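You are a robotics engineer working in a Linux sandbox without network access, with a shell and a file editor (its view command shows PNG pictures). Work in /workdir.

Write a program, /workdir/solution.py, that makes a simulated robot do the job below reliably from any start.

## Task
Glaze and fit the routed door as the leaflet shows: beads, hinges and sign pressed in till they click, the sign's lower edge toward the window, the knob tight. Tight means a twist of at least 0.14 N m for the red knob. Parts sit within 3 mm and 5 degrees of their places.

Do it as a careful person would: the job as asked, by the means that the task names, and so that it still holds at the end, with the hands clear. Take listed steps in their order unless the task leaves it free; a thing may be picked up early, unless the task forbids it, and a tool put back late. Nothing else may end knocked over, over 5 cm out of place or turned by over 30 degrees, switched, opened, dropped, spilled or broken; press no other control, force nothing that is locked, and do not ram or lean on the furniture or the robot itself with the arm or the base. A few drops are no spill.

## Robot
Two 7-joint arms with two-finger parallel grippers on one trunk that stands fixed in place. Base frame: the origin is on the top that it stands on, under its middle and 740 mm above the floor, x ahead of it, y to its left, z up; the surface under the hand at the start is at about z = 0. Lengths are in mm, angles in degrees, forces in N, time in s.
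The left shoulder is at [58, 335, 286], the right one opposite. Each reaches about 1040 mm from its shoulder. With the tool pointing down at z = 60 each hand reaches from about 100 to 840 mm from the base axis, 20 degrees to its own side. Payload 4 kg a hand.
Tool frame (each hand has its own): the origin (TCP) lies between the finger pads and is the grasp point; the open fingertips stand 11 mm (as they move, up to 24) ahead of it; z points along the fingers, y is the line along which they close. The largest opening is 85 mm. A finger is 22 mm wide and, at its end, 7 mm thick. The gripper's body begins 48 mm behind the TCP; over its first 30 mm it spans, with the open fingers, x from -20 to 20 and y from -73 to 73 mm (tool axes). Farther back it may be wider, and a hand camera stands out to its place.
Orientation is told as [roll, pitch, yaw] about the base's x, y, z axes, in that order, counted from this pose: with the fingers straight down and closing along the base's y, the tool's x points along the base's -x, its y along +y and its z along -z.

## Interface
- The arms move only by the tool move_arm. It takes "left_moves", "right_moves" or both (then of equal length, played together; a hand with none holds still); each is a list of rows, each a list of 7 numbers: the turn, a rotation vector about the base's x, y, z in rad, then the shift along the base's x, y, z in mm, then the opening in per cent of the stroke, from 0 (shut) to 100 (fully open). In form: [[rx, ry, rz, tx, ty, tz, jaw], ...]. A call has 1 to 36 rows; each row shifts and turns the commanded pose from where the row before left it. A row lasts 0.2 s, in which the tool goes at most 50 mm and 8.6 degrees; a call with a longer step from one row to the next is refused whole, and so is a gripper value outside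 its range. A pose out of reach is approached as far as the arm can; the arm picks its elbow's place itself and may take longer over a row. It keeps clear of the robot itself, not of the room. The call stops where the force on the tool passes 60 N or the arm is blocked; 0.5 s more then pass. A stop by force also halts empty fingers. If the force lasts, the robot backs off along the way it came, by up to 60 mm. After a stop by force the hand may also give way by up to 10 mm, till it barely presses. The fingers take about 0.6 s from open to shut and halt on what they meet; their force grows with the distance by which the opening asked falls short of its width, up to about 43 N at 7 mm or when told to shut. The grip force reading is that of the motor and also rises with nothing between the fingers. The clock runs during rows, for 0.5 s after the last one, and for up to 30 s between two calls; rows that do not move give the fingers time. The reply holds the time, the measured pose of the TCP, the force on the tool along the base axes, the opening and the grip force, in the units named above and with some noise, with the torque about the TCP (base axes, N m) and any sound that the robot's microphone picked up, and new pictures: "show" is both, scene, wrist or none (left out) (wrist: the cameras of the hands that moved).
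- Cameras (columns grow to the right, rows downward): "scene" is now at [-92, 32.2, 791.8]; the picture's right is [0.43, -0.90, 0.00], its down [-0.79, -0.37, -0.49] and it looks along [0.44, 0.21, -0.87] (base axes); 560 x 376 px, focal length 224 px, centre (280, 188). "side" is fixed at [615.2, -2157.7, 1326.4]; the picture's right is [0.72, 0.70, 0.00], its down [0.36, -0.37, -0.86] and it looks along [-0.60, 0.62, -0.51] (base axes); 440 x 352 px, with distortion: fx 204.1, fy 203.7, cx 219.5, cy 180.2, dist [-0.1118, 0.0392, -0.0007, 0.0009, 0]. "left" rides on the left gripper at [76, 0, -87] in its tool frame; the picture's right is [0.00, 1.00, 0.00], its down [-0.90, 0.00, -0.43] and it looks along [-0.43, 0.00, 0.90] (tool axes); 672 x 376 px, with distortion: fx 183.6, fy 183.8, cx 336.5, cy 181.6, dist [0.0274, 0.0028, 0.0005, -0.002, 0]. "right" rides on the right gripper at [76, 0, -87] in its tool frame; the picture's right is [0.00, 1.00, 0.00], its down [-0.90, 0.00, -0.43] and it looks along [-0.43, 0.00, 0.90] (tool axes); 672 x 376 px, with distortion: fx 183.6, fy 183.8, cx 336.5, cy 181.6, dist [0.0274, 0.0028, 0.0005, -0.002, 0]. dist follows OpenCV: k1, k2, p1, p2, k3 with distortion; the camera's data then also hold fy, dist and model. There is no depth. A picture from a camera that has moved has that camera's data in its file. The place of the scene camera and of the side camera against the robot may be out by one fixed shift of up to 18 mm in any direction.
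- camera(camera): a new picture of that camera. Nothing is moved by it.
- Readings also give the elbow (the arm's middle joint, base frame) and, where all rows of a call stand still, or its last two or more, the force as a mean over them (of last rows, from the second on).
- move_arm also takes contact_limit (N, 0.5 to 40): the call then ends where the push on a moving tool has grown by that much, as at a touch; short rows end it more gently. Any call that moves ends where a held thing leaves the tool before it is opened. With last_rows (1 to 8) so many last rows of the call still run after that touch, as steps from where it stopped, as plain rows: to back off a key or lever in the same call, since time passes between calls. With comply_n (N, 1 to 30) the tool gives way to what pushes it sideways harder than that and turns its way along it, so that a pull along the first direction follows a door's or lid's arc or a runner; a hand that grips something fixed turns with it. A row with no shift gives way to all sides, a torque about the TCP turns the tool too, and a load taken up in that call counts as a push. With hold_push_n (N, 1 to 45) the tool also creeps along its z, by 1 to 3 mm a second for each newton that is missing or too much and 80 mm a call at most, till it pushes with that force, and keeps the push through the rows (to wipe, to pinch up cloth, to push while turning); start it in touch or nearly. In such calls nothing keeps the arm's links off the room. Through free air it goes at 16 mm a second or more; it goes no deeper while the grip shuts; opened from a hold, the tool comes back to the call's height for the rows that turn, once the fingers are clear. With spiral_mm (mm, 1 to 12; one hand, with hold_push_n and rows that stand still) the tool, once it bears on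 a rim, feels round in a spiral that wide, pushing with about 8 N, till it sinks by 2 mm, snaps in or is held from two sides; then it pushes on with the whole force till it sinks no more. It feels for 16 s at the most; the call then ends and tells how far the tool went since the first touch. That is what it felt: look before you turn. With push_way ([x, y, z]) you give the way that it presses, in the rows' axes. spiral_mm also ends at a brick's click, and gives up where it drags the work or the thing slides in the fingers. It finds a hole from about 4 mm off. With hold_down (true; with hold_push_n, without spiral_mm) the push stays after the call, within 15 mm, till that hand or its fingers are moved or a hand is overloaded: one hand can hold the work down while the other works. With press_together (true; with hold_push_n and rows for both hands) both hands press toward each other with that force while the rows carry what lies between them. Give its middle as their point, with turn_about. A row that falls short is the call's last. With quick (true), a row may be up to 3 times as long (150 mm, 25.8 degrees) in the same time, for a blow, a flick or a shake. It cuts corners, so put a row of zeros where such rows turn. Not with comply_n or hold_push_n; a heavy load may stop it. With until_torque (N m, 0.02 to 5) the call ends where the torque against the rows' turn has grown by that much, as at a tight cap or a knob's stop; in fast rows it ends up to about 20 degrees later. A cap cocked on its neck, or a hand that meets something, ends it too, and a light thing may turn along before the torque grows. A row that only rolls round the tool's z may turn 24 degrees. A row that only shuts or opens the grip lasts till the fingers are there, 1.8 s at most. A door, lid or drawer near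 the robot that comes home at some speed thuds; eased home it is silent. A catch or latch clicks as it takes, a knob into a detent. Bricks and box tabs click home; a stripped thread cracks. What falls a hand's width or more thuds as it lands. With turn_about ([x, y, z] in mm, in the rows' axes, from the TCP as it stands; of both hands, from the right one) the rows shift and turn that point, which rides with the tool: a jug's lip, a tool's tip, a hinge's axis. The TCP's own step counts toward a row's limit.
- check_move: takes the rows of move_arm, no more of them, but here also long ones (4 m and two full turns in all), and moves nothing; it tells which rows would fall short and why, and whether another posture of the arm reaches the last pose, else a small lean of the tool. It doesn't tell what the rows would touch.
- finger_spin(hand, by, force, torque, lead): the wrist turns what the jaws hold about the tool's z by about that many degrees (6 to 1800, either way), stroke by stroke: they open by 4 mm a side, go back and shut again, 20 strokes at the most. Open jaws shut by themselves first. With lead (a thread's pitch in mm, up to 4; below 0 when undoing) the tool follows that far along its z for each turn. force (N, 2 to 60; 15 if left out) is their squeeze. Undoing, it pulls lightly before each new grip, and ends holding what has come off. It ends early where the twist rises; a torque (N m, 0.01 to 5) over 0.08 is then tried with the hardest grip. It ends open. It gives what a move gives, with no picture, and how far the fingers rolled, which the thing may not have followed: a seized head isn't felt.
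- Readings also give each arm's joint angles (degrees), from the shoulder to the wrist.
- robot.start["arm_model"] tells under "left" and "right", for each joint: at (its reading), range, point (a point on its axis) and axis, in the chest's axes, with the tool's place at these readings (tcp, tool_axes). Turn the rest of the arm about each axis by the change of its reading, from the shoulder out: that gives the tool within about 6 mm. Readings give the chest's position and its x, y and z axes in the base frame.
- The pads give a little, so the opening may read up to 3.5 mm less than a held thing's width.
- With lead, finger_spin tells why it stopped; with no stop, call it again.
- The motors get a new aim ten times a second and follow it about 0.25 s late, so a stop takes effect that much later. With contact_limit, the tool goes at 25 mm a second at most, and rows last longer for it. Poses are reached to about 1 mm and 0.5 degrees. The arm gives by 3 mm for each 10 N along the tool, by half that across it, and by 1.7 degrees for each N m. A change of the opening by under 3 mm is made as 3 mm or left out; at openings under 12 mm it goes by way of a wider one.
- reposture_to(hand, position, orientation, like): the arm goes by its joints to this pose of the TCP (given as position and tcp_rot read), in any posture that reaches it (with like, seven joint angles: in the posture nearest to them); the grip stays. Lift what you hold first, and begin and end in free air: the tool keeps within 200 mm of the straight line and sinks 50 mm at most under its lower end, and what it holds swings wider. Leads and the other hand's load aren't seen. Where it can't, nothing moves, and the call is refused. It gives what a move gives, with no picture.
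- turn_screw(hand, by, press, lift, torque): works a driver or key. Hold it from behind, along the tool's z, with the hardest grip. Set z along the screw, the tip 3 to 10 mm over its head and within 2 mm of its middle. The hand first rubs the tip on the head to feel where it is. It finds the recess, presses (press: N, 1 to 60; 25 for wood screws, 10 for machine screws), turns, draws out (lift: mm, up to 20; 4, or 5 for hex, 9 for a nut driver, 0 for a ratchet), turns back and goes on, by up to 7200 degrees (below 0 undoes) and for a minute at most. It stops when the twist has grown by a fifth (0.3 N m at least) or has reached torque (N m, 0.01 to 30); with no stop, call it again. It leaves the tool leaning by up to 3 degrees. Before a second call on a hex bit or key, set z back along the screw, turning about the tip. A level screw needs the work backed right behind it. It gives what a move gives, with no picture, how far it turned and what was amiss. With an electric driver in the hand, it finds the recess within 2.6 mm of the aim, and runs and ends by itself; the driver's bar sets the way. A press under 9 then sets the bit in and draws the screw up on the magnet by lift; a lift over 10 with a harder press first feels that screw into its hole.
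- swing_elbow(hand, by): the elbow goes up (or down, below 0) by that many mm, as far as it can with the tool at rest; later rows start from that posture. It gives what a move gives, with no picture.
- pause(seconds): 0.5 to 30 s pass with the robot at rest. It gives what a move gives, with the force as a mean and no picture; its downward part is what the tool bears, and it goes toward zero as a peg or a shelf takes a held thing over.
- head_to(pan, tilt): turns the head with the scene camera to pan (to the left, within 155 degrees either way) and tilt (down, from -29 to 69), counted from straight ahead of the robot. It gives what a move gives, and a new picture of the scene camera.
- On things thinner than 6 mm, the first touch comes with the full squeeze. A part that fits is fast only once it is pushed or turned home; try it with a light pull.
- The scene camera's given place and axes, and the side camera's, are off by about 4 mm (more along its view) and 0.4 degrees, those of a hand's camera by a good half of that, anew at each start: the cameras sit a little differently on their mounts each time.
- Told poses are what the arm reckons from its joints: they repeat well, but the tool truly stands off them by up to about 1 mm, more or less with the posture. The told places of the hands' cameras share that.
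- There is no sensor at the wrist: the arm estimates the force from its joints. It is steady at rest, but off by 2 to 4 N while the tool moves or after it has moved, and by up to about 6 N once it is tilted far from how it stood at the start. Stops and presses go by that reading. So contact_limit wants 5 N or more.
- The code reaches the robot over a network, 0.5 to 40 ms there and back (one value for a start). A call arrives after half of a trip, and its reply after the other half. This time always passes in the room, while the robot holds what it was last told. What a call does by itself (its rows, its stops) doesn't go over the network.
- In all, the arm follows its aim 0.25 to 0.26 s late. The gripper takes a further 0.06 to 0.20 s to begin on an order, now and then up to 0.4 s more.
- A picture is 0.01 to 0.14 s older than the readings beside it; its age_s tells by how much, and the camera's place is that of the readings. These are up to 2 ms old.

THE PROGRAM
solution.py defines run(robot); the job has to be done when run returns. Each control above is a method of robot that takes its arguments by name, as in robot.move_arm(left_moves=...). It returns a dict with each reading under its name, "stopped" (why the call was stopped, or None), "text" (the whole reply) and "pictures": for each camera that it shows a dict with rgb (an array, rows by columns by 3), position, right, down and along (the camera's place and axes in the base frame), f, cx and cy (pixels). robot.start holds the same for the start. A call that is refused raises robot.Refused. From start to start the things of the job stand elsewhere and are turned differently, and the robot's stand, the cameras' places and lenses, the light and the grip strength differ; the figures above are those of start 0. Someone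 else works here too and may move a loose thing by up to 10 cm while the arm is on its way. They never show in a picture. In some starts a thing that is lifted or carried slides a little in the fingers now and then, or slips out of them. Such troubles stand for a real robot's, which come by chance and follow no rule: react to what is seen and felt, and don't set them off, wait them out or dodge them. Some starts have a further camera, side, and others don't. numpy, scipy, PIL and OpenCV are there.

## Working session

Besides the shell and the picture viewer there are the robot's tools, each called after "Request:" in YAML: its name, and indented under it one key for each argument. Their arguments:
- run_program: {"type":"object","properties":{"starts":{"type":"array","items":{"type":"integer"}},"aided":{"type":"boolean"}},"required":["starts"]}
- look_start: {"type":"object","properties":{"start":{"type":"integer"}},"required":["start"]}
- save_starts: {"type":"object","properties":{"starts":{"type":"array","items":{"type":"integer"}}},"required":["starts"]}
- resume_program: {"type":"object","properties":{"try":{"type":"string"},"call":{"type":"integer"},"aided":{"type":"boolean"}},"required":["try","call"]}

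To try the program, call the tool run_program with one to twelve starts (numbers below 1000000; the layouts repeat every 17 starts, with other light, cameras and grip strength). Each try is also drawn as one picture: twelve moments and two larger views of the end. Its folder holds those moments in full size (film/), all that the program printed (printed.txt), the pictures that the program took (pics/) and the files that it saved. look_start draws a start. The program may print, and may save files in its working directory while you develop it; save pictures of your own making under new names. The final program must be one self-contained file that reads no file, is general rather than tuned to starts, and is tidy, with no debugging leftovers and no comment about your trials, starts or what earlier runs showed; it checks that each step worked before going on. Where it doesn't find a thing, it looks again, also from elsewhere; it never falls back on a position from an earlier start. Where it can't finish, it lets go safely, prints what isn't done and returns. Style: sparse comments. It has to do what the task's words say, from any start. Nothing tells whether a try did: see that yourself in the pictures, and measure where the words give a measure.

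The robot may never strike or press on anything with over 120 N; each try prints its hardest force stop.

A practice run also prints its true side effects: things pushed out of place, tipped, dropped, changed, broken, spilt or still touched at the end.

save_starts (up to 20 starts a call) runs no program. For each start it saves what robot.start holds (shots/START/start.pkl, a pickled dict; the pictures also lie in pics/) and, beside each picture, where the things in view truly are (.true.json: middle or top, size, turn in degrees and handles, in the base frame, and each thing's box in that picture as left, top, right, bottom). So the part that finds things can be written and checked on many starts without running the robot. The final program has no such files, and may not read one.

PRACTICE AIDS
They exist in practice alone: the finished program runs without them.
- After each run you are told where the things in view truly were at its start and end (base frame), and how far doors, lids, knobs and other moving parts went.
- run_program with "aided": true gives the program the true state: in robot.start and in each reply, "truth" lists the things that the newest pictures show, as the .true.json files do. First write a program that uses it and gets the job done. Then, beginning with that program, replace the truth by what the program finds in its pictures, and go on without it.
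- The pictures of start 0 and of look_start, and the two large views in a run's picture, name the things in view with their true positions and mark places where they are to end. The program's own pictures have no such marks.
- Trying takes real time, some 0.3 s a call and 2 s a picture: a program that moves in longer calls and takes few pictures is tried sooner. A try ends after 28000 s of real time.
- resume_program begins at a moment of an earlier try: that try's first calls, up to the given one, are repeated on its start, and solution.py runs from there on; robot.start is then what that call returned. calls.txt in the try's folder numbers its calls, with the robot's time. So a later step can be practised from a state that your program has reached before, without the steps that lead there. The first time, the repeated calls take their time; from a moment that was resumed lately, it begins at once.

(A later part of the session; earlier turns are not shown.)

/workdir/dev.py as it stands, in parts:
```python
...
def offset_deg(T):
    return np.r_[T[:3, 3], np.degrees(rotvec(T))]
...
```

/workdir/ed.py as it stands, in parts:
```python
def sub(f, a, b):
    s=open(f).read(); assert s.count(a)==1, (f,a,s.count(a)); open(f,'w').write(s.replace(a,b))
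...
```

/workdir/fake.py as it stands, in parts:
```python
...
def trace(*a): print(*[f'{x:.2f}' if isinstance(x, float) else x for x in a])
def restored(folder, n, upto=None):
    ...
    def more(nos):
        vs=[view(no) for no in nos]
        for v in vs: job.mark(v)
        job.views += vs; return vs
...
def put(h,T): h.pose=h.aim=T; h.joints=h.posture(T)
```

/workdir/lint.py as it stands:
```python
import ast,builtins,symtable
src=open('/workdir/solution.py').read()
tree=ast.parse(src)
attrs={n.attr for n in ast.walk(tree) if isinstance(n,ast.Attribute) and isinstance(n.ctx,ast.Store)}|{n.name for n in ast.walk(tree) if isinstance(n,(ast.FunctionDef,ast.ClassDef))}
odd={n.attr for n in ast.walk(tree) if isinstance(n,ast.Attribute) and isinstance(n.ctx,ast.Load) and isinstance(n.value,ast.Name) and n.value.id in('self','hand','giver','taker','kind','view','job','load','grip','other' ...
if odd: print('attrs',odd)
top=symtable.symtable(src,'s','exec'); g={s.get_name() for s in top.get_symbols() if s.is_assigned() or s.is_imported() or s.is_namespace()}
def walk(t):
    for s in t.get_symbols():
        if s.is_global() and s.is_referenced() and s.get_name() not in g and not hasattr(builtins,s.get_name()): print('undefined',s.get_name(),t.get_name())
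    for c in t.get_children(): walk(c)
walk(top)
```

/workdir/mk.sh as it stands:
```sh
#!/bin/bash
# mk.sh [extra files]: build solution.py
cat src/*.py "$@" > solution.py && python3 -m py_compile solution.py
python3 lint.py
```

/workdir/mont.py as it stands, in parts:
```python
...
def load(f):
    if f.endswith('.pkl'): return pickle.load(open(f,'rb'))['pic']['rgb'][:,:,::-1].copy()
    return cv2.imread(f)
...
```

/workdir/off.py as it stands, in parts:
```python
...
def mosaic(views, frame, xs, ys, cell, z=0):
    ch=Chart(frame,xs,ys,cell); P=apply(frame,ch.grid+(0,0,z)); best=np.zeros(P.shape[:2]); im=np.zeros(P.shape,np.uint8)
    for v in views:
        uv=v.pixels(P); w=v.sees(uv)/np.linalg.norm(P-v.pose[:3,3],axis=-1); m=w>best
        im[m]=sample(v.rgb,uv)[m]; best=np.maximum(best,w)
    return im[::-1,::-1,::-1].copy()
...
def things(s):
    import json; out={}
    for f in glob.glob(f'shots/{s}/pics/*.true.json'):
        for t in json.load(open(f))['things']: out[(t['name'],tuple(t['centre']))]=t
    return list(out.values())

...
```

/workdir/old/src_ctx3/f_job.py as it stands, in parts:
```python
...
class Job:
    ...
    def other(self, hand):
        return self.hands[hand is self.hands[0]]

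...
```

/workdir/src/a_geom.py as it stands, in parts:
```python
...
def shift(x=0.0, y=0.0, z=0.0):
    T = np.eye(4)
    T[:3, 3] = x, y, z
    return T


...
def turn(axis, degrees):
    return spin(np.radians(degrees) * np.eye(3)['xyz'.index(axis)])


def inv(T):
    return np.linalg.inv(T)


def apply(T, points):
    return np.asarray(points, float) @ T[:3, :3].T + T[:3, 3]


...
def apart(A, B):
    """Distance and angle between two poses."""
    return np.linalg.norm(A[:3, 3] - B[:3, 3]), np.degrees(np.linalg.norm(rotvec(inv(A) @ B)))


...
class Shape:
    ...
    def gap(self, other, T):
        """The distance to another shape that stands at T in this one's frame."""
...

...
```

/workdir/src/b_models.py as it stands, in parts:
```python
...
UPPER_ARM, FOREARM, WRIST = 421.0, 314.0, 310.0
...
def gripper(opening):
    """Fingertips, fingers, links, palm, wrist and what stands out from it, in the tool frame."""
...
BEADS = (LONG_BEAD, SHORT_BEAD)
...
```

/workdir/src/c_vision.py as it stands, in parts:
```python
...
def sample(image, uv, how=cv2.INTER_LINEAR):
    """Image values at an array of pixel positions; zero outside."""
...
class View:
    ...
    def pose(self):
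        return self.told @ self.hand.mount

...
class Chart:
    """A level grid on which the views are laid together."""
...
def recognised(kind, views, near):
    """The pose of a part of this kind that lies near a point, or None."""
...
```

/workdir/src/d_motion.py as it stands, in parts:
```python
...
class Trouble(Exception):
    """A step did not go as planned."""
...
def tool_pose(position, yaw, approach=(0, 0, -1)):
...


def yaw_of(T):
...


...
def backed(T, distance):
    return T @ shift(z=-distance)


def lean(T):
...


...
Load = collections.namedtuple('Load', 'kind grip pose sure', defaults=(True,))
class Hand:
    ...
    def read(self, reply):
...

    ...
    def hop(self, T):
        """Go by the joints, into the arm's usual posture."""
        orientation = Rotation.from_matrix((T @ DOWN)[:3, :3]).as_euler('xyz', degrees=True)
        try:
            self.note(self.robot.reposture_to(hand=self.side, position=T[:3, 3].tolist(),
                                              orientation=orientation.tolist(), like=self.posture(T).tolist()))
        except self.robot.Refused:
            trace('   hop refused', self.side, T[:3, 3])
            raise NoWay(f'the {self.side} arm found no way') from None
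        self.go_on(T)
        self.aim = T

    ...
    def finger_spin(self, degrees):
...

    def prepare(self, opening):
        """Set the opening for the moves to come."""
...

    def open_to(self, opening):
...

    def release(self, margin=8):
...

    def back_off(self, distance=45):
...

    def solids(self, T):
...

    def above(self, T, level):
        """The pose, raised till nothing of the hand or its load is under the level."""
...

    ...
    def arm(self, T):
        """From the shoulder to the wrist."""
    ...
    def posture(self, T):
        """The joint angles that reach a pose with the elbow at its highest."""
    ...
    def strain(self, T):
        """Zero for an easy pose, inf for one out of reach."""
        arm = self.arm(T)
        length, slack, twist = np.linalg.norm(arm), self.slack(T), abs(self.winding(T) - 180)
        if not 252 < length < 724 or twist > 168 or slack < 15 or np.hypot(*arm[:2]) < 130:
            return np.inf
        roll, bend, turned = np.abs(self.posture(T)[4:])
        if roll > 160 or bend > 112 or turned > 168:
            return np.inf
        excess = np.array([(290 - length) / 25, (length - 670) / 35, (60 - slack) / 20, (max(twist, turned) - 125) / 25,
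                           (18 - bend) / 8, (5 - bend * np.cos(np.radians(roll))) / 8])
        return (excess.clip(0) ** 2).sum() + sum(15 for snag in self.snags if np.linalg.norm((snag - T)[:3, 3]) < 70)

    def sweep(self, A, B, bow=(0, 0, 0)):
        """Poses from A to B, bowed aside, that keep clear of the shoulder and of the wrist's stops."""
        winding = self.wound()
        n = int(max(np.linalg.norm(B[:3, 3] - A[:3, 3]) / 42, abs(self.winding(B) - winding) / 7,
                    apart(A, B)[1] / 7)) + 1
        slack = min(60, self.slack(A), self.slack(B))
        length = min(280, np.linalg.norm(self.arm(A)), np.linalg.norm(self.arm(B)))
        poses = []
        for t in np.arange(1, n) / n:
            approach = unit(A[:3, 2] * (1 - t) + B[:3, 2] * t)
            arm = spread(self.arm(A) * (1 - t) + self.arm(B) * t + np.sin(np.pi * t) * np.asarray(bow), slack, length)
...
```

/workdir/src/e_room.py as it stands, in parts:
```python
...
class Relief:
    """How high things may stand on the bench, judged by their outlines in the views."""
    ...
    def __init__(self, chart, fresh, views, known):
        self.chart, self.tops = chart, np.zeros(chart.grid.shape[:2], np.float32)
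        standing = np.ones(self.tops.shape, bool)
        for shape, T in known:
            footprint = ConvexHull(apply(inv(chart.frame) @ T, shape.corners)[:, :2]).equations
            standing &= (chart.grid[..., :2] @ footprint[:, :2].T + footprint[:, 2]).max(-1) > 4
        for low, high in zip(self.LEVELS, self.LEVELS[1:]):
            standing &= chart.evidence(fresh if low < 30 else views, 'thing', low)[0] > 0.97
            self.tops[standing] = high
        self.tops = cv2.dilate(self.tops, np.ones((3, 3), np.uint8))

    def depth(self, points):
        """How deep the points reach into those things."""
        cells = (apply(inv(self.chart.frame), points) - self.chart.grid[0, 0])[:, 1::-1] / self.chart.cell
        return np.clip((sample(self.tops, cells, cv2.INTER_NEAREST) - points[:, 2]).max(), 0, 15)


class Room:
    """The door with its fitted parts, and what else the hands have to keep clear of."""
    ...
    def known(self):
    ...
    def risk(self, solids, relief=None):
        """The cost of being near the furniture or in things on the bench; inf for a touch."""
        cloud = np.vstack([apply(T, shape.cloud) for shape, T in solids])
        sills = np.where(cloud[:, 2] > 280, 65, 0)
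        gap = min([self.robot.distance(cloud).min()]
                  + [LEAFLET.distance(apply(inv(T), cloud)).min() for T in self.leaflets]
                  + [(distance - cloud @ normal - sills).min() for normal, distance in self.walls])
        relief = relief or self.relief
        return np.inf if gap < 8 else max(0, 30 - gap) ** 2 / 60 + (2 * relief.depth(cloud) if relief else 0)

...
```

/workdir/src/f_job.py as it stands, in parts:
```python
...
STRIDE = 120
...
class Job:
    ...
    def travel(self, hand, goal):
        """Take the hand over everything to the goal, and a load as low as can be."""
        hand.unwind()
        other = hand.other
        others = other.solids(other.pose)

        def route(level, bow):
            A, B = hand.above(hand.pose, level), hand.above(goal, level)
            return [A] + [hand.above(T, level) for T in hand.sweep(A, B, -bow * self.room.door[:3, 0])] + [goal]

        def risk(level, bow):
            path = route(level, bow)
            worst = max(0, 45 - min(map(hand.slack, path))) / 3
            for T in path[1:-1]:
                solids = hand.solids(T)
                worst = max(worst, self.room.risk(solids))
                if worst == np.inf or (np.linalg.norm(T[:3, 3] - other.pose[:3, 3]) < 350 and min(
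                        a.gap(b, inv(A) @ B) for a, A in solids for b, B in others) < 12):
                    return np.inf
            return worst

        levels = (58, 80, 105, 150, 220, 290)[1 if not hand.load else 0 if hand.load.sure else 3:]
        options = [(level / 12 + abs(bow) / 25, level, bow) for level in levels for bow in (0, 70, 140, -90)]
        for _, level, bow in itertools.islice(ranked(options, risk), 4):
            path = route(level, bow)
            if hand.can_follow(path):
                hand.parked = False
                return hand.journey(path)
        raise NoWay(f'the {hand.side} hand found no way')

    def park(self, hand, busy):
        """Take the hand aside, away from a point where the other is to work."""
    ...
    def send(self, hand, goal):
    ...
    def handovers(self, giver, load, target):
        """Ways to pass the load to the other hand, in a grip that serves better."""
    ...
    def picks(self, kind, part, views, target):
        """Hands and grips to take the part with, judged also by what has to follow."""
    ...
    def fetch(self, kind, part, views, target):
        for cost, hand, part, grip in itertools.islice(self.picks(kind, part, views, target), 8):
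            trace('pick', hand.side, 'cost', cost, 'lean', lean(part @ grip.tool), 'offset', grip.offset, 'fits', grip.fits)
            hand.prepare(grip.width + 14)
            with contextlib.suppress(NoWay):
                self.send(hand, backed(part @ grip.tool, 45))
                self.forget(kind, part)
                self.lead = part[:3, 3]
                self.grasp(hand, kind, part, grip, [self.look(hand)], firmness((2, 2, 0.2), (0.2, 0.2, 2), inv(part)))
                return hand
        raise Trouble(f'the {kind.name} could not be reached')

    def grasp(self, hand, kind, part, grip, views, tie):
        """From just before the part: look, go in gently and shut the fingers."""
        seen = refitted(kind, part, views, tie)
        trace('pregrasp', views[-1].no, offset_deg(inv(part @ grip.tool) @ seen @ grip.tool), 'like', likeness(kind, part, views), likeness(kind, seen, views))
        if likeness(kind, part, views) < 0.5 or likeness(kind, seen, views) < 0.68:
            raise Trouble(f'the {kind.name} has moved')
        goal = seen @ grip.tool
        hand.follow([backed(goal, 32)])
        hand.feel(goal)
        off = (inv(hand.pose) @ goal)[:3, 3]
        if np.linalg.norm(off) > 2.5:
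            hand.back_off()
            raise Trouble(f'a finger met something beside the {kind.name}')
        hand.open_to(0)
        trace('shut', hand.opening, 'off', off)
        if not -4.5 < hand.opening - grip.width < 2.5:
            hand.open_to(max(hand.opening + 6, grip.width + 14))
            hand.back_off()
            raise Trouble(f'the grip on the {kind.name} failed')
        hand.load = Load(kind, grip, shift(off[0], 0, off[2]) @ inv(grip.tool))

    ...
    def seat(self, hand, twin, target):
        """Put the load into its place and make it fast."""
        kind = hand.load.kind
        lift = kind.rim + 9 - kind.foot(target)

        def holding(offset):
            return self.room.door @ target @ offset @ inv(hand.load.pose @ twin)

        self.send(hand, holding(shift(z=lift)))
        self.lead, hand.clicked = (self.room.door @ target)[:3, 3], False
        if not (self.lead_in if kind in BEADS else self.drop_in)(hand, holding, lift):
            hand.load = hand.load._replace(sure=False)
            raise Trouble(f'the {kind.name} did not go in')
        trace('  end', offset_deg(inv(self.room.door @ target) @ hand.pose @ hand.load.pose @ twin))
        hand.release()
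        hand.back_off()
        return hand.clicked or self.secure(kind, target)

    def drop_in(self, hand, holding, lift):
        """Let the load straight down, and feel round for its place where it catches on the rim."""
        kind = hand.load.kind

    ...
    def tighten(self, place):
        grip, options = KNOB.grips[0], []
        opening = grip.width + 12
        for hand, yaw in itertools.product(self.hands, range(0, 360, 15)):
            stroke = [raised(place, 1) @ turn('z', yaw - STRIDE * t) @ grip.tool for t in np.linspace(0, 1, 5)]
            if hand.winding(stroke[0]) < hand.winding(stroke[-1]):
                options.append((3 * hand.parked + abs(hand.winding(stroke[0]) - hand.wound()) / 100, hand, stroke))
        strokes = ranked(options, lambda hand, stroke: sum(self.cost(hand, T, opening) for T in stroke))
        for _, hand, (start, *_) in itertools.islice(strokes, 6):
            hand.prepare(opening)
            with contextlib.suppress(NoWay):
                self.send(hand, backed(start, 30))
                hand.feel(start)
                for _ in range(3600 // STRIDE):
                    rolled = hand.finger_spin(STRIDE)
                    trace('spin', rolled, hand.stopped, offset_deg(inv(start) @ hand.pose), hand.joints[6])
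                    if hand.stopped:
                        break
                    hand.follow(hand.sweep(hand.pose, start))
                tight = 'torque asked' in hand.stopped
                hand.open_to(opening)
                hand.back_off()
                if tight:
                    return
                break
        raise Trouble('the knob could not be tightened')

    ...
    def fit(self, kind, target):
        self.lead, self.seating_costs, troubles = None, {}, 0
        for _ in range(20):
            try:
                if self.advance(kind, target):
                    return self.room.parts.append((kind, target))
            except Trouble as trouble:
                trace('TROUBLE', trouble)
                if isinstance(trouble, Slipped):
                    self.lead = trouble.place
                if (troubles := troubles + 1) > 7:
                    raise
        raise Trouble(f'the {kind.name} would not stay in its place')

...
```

View /workdir/runs/023_start15/film.png

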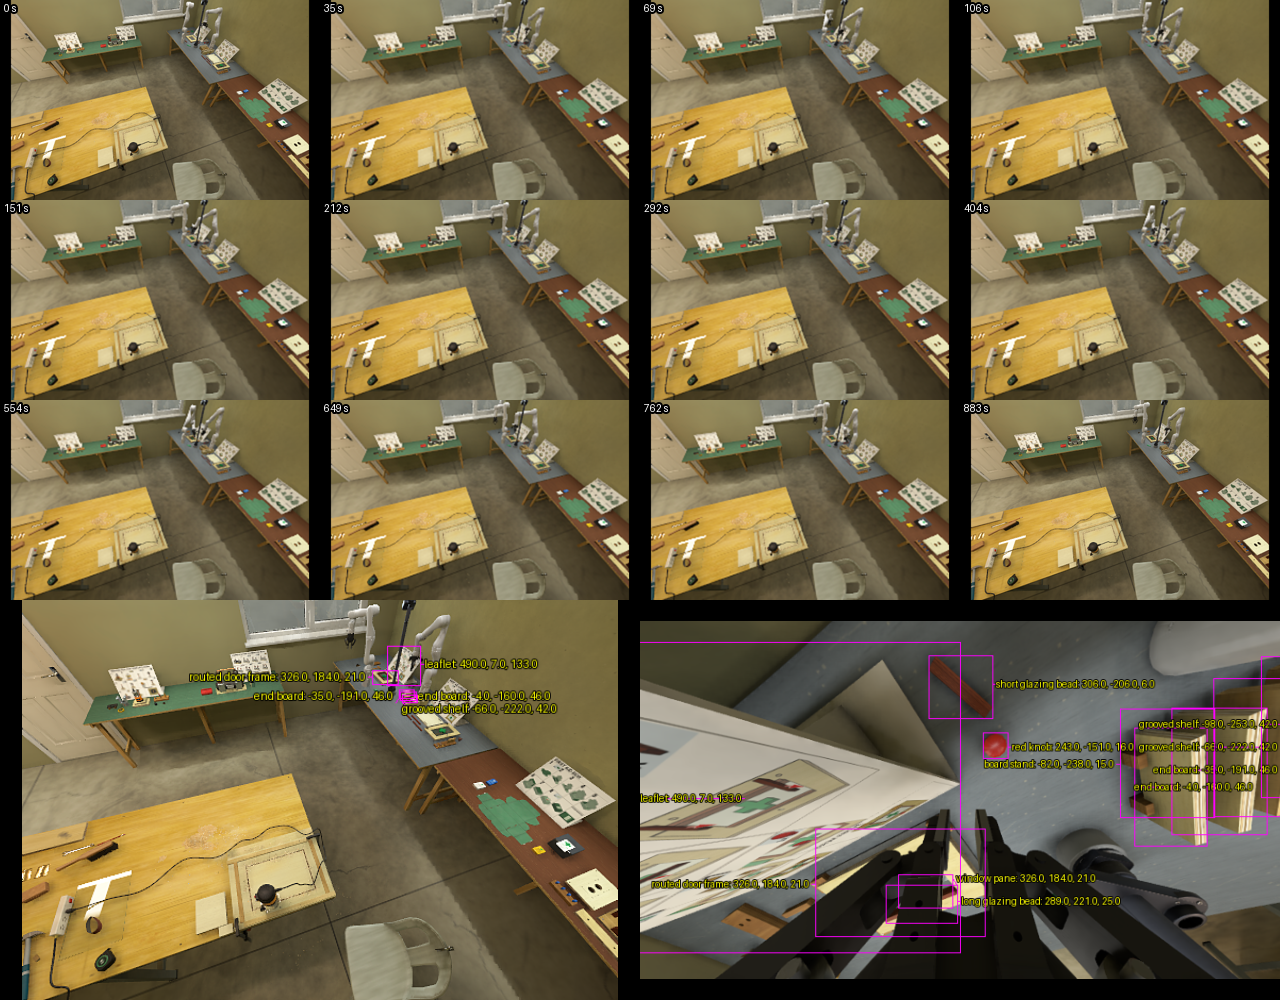

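```bash
cd /workdir; cat >> fake.py <<'E'
def perfect():
    def follow(self, poses): put(self, poses[-1])
    def journey(self, poses):
        print('   journey', self.side, len(poses), poses[-1][:3,3].round(), 'top', max(T[2,3] for T in poses).round()); put(self, poses[-1])
    Hand.follow, Hand.journey, Hand.can_follow = follow, journey, lambda self, poses: True
E
cat > t17.py <<'E'
exec(open('fake.py').read()); perfect()
job,(kind,tg),more=restored('023_start15',4); vs=more([54,55,56]); part=recognised(kind,vs,np.array((306,-206,5.)))
L,R=job.hands; put(R,vs[-1].tool); R.parked=False
print('in leaflet',[apply(inv(T),apply(part,[(-46,0,0),(46,0,0)])) for T in job.room.leaflets]); print([ (n,d) for n,d in job.room.walls])
job.park(L,part[:3,3]); print(L.pose[:3,3])
for cost,hand,p,grip in itertools.islice(job.picks(kind,part,vs,tg),3):
    T=backed(p@grip.tool,45); hand.prepare(31)
    try: job.send(hand,T)
    except NoWay as e:
        print(e, 'other',R.pose[:3,3],'risk goal',job.room.risk(hand.solids(T)))
        for level in (80,150,290):
          for bow in (0,140):
            A,B=hand.above(hand.pose,level),hand.above(T,level); path=[hand.above(U,level) for U in hand.sweep(A,B,-bow*job.room.door[:3,0])]
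            print(level,bow,[round(job.room.risk(hand.solids(U))) if job.room.risk(hand.solids(U))<1e9 else 'X' for U in path],[round(min(a.gap(b,inv(P)@Q) for a,P in hand.solids(U) for b,Q in R.solids(R.pose))) for U in path[-4:]])
        break
E
python3 t17.py | cut -c1-220
```

```text
in leaflet [array([[ 157.39, -256.82,    5.29],
       [  73.15, -293.8 ,    5.29]])]
[(array([ 0.7 , -0.71,  0.  ]), np.float64(488.04175124940144)), (array([ 0.71,  0.7 , -0.  ]), np.float64(990.4596564204743))]
[240.62 642.98 299.97]
   journey right 9 [154.  19. 300.] top 300.0
the left hand found no way other [153.59  19.02 300.  ] risk goal 3.6432426084494405
80 0 [0, 0, 0, 0, 0, 0, 0, 0, 0, 0, 0, 0, 0, 0, 0, 0, 0, 0, 0, 3, 1] [-22, 2, 27, 55]
80 140 [0, 0, 0, 0, 0, 0, 0, 0, 0, 0, 0, 0, 0, 0, 0, 0, 0, 0, 0, 1, 1] [-30, -31, 13, 55]
150 0 [0, 0, 0, 0, 0, 0, 0, 0, 0, 0, 0, 0, 0, 0, 0, 0, 0, 0, 0, 0, 0] [-17, 8, 26, 46]
150 140 [0, 0, 0, 0, 0, 0, 0, 0, 0, 0, 0, 0, 0, 0, 0, 0, 0, 0, 0, 0, 0] [-30, -28, 17, 46]
290 0 [0, 0, 0, 0, 0, 0, 0, 0, 0, 0, 0, 0, 0, 0, 0, 0, 0, 0, 0, 0] [-10, -8, 2, 29]
290 140 [0, 0, 0, 0, 0, 0, 0, 0, 0, 0, 0, 0, 0, 0, 0, 0, 0, 0, 0, 0] [-33, -18, -7, 29]
```

```bash
cd /workdir; cat > t17.py <<'E'
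exec(open('fake.py').read()); perfect()
job,(kind,tg),more=restored('023_start15',4); vs=more([54,55,56]); part=recognised(kind,vs,np.array((306,-206,5.)))
L,R=job.hands; put(R,vs[-1].tool); R.parked=False
relief = Relief(Chart(shift(*part[:2, 3]), (-180, 180), (-180, 180), 2.5), vs, job.views, job.room.known() + [(kind.body, part)])
for cost,hand,p,grip in itertools.islice(job.picks(kind,part,vs,tg),60):
    T=p@grip.tool
    if hand is R: print(round(cost,1),hand.side,grip.offset,round(lean(T)),'strain',round(hand.strain(T),1),round(hand.strain(backed(T,45)),1),'risk',round(job.room.risk([(gripper(31),T)],relief),1),hand.posture(T).round(), np.linalg.norm(hand.arm(T)).round())
t=(relief.tops*2.5).astype(np.uint8); im=mosaic(vs,shift(*part[:2,3]),(-180,180),(-180,180),2.5)
a=np.hstack([im,np.dstack([t[::-1,::-1]]*3)])
job,(kind,tg),more=restored('023_start1',8); vs=more([61,62,63]); part=recognised(kind,vs,np.array((375,-137,5.)))
relief = Relief(Chart(shift(*part[:2, 3]), (-180, 180), (-180, 180), 2.5), vs, job.views, job.room.known() + [(kind.body, part)])
t=(relief.tops*2.5).astype(np.uint8); im=mosaic(vs,shift(*part[:2,3]),(-180,180),(-180,180),2.5)
b=np.hstack([im,np.dstack([t[::-1,::-1]]*3)])
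cv2.imwrite('v/a.png',cv2.resize(np.vstack([a,b]),None,fx=3,fy=3,interpolation=cv2.INTER_NEAREST))
E
python3 t17.py | cut -c1-220
```

```text
41.8 right 34 0 strain 3.4 0.6 risk 7.4 [ 33.  31.   0. 142.  -0.   7. 126.] 259.0
41.8 right -34 0 strain 3.4 0.6 risk 7.4 [ 33.  31.   0. 142.  -0.   7. 126.] 259.0
```

View /workdir/v/a.png

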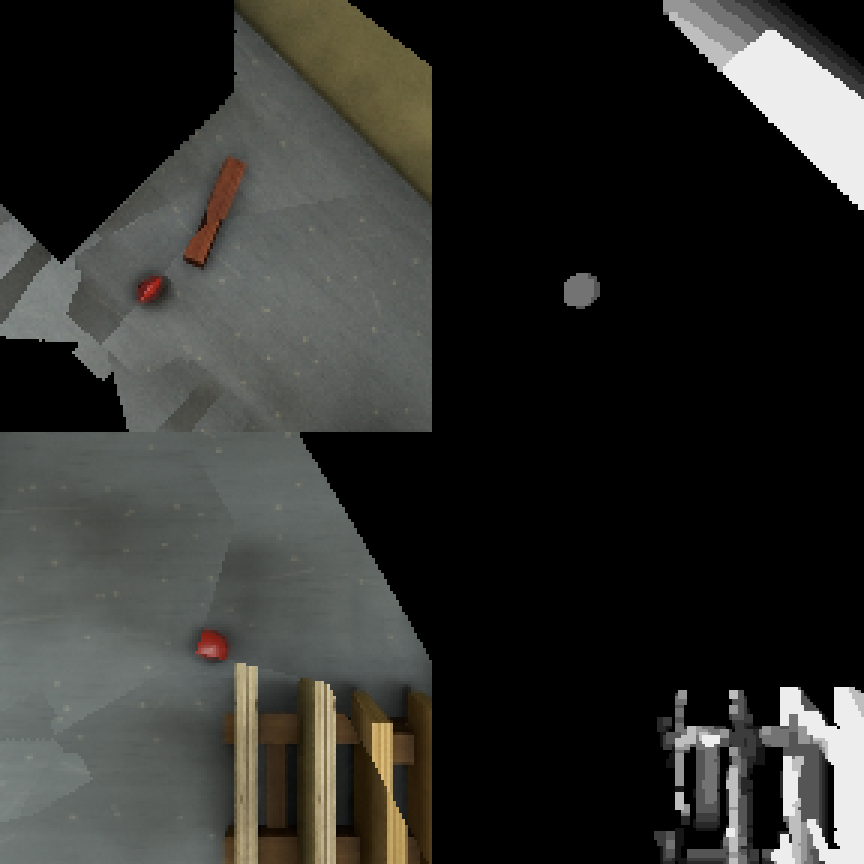

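```bash
cd /workdir; cat ed.py; cat > e1.py <<'E'
from ed import *
sub(D, '''        return (excess.clip(0) ** 2).sum() + sum(15 for snag in self.snags if np.linalg.norm((snag - T)[:3, 3]) < 70)
''', '''        return (excess.clip(0) ** 2).sum() + sum(
            15 * np.exp(-(np.linalg.norm((snag - T)[:3, 3]) / 45) ** 2) * (snag[:3, 1] @ T[:3, 1]) ** 4
            for snag in self.snags)

    def swing(self, A, B):
        """Poses from A to B along which every joint turns evenly."""
        first, last, side = self.posture(A), self.posture(B), np.sign(self.shoulder[1])
        return [shift(*self.shoulder) @ turn('z', -side * q[0]) @ turn('y', q[1]) @ shift(z=UPPER_ARM)
                @ turn('y', q[3]) @ shift(z=FOREARM) @ turn('z', side * q[4]) @ turn('y', q[5])
                @ turn('z', side * q[6] + 180) @ shift(z=WRIST)
                for q in np.linspace(first, last, int(np.abs((last - first) / (5, 5, 5, 6, 10, 8, 12)).max()) + 2)[1:]]
''')
sub(F, '''            return [A] + [hand.above(T, level) for T in hand.sweep(A, B, -bow * self.room.door[:3, 0])] + [goal]
''', '''            way = hand.swing(A, B) if bow is None else hand.sweep(A, B, -bow * self.room.door[:3, 0])
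            return [A] + [hand.above(T, level) for T in way] + [goal]
''')
sub(F, '''            worst = max(0, 45 - min(map(hand.slack, path))) / 3
''', '''            worst = max(0, 45 - min(map(hand.slack, path))) / 3
            if leans and np.abs(np.diff([hand.posture(T) for T in path], axis=0)).max() > 90:
                worst += 30
''')
sub(F, '''        others = other.solids(other.pose)
''', '''        others = other.solids(other.pose)
        leans = max(lean(hand.pose), lean(goal)) > 20
''')
sub(F, '''        options = [(level / 12 + abs(bow) / 25, level, bow) for level in levels for bow in (0, 70, 140, -90)]
''', '''        options = [(level / 12 + abs(bow) / 25 + 2 * leans, level, bow)
                   for level in levels for bow in (0, 70, 140, -90)]
        options += [(level / 12 + 3 * (not leans), level, None) for level in levels]
''')
sub(E, '''        self.tops = cv2.dilate(self.tops, np.ones((3, 3), np.uint8))

    def depth(self, points):
        """How deep the points reach into those things."""
        cells = (apply(inv(self.chart.frame), points) - self.chart.grid[0, 0])[:, 1::-1] / self.chart.cell
        return np.clip((sample(self.tops, cells, cv2.INTER_NEAREST) - points[:, 2]).max(), 0, 15)
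''', '''        self.tops = cv2.dilate(self.tops, np.ones((3, 3), np.uint8))
        self.halo = (30 - chart.cell * cv2.distanceTransform((self.tops < 60).astype(np.uint8), cv2.DIST_L2, 3)).clip(0)

    def risk(self, points):
        """The cost of reaching into those things, or near the tall ones."""
        cells = (apply(inv(self.chart.frame), points) - self.chart.grid[0, 0])[:, 1::-1] / self.chart.cell
        depth = np.clip((sample(self.tops, cells, cv2.INTER_NEAREST) - points[:, 2]).max(), 0, 15)
        return 2 * depth + (sample(self.halo, cells) * (points[:, 2] < 105)).max() ** 2 / 80
''')
sub(E, '(2 * relief.depth(cloud) if relief else 0)', '(relief.risk(cloud) if relief else 0)')
sub(F, '''        for cost, hand, part, grip in itertools.islice(self.picks(kind, part, views, target), 8):
            trace(''', '''        tried = []
        for cost, hand, part, grip in self.picks(kind, part, views, target):
            tried.append(hand)
            if tried.count(hand) > 4:
                continue
            trace(''')
sub(F, '''        if np.linalg.norm(off) > 2.5:
            hand.back_off()
''', '''        if np.linalg.norm(off) > 2.5:
            trace('met', off)
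            hand.snags.append(goal)
            hand.back_off()
''')
sub(F, '''        if not (self.lead_in if kind in BEADS else self.drop_in)(hand, holding, lift):
            hand.load = hand.load._replace(sure=False)
            raise Trouble(f'the {kind.name} did not go in')
        trace('  end', offset_deg(inv(self.room.door @ target) @ hand.pose @ hand.load.pose @ twin))
        hand.release()
        hand.back_off()
''', '''        try:
            if not (self.lead_in if kind in BEADS else self.drop_in)(hand, holding, lift):
                hand.load = hand.load._replace(sure=False)
                raise Trouble(f'the {kind.name} did not go in')
            trace('  end', offset_deg(inv(self.room.door @ target) @ hand.pose @ hand.load.pose @ twin))
            hand.release()
        except Slipped:
            if not hand.clicked:
                raise
        hand.back_off()
''')
sub(F, '''                for _ in range(3600 // STRIDE):
                    rolled = hand.finger_spin(STRIDE)
                    trace('spin', rolled, hand.stopped, offset_deg(inv(start) @ hand.pose), hand.joints[6])
                    if hand.stopped:
                        break
                    hand.follow(hand.sweep(hand.pose, start))
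                tight = 'torque asked' in hand.stopped
                hand.open_to(opening)
                hand.back_off()
                if tight:
                    return
                break
''', '''                stops = 0
                for _ in range(3600 // STRIDE):
                    rolled = hand.finger_spin(STRIDE)
                    trace('spin', rolled, hand.stopped, offset_deg(inv(start) @ hand.pose), hand.joints[6])
                    stops = stops + 1 if 'torque asked' in hand.stopped else 0
                    hand.follow(hand.sweep(hand.pose, start))
                    if stops == 2:
                        break
                hand.back_off()
                if stops == 2:
                    return
                break
''')
sub(F, 'for _ in range(20):', 'for _ in range(30):')
sub(F, '+ 1) > 7:', '+ 1) > 11:')
sub(D, "trace('   hop refused', self.side, T[:3, 3])", "trace('   hop refused', self.side, T[:3, 3], self.joints.round(), self.posture(T).round())")
E
python3 e1.py; sed -i 's/room.relief.tops = s\[.tops.\]/room.relief.tops = s["tops"]; room.relief.halo = (30 - 5 * cv2.distanceTransform((s["tops"] < 60).astype(np.uint8), cv2.DIST_L2, 3)).clip(0)/' dev.py fake.py
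cat > t17.py <<'E'
exec(open('fake.py').read()); perfect()
job,(kind,tg),more=restored('023_start1',8); vs=more([61,62,63]); part=recognised(kind,vs,np.array((375,-137,5.)))
L,R=job.hands; put(R,vs[-1].tool)
for cost,hand,p,grip in itertools.islice(job.picks(kind,part,vs,tg),6):
    T=p@grip.tool; print(round(cost,1),hand.side,round(lean(T)),round(yaw_of(T)))
A=tool_pose((300,-200,100),-100); B=tool_pose((314,55,110),-30,(0.1,.7,-.7)); w=R.swing(A,B); print(len(w),apart(w[-1],B),[T[2,3].round() for T in w])
job,(kind,tg),more=restored('023_start15',4); vs=more([54,55,56]); part=recognised(kind,vs,np.array((306,-206,5.)))
L,R=job.hands; put(R,vs[-1].tool); R.parked=False
for cost,hand,p,grip in job.picks(kind,part,vs,tg):
    if hand is R:
        print(cost); T=backed(p@grip.tool,45); hand.prepare(31); job.send(hand,T); put(hand,p@grip.tool); hand.load=Load(kind,grip,inv(grip.tool))
        for c,act in job.handovers(hand,hand.load,tg):
            g,X,twin,gr=act.args; T=X@inv(hand.load.pose); U=X@twin@gr.tool
            print(round(c,1),X[:3,3],gr.offset,'giver',T[:3,3].round(),hand.posture(T).round(),'taker',hand.other.posture(U).round())
            job.send(hand,T); job.travel(L,backed(U,60)@shift(x=-45)); break
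        break
E
python3 t17.py
```

```text
def sub(f, a, b):
    s=open(f).read(); assert s.count(a)==1, (f,a,s.count(a)); open(f,'w').write(s.replace(a,b))
def cut(f, a, b, new):
    s=open(f).read(); i=s.index(a); j=s.index(b,i); open(f,'w').write(s[:i]+new+s[j:])
A,B,C,D,E,F=[f'src/{n}.py' for n in 'a_geom b_models c_vision d_motion e_room f_job'.split()]
4.4 right 10 -171
4.4 right 10 -171
4.5 right 10 -141
4.5 right 10 -141
4.7 right 10 -111
4.7 right 10 -111
15 (np.float64(1.632702903446565e-13), np.float64(1.3871410696556779e-14)) [np.float64(95.0), np.float64(93.0), np.float64(91.0), np.float64(92.0), np.float64(93.0), np.float64(95.0), np.float64(98.0), np.float64(101.0), np.float64(105.0), np.float64(108.0), np.float64(110.0), np.float64(112.0), np.float64(112.0), np.float64(112.0), np.float64(110.0)]
41.77447449261334
   journey right 25 [ 274. -193.   71.] top 136.0
29.5 [230. 140.  95.] -16 giver [241. 105. 110.] [ 88.  34.   0. 135. 122.  38. 103.] taker [  4.  35.   0. 126. -35.  59.  75.]
   journey right 40 [241. 105. 110.] top 168.0
   journey left 13 [237. 226. 156.] top 300.0
```

```bash
cd /workdir; ./mk.sh dev.py
```

```text
(no output)
```

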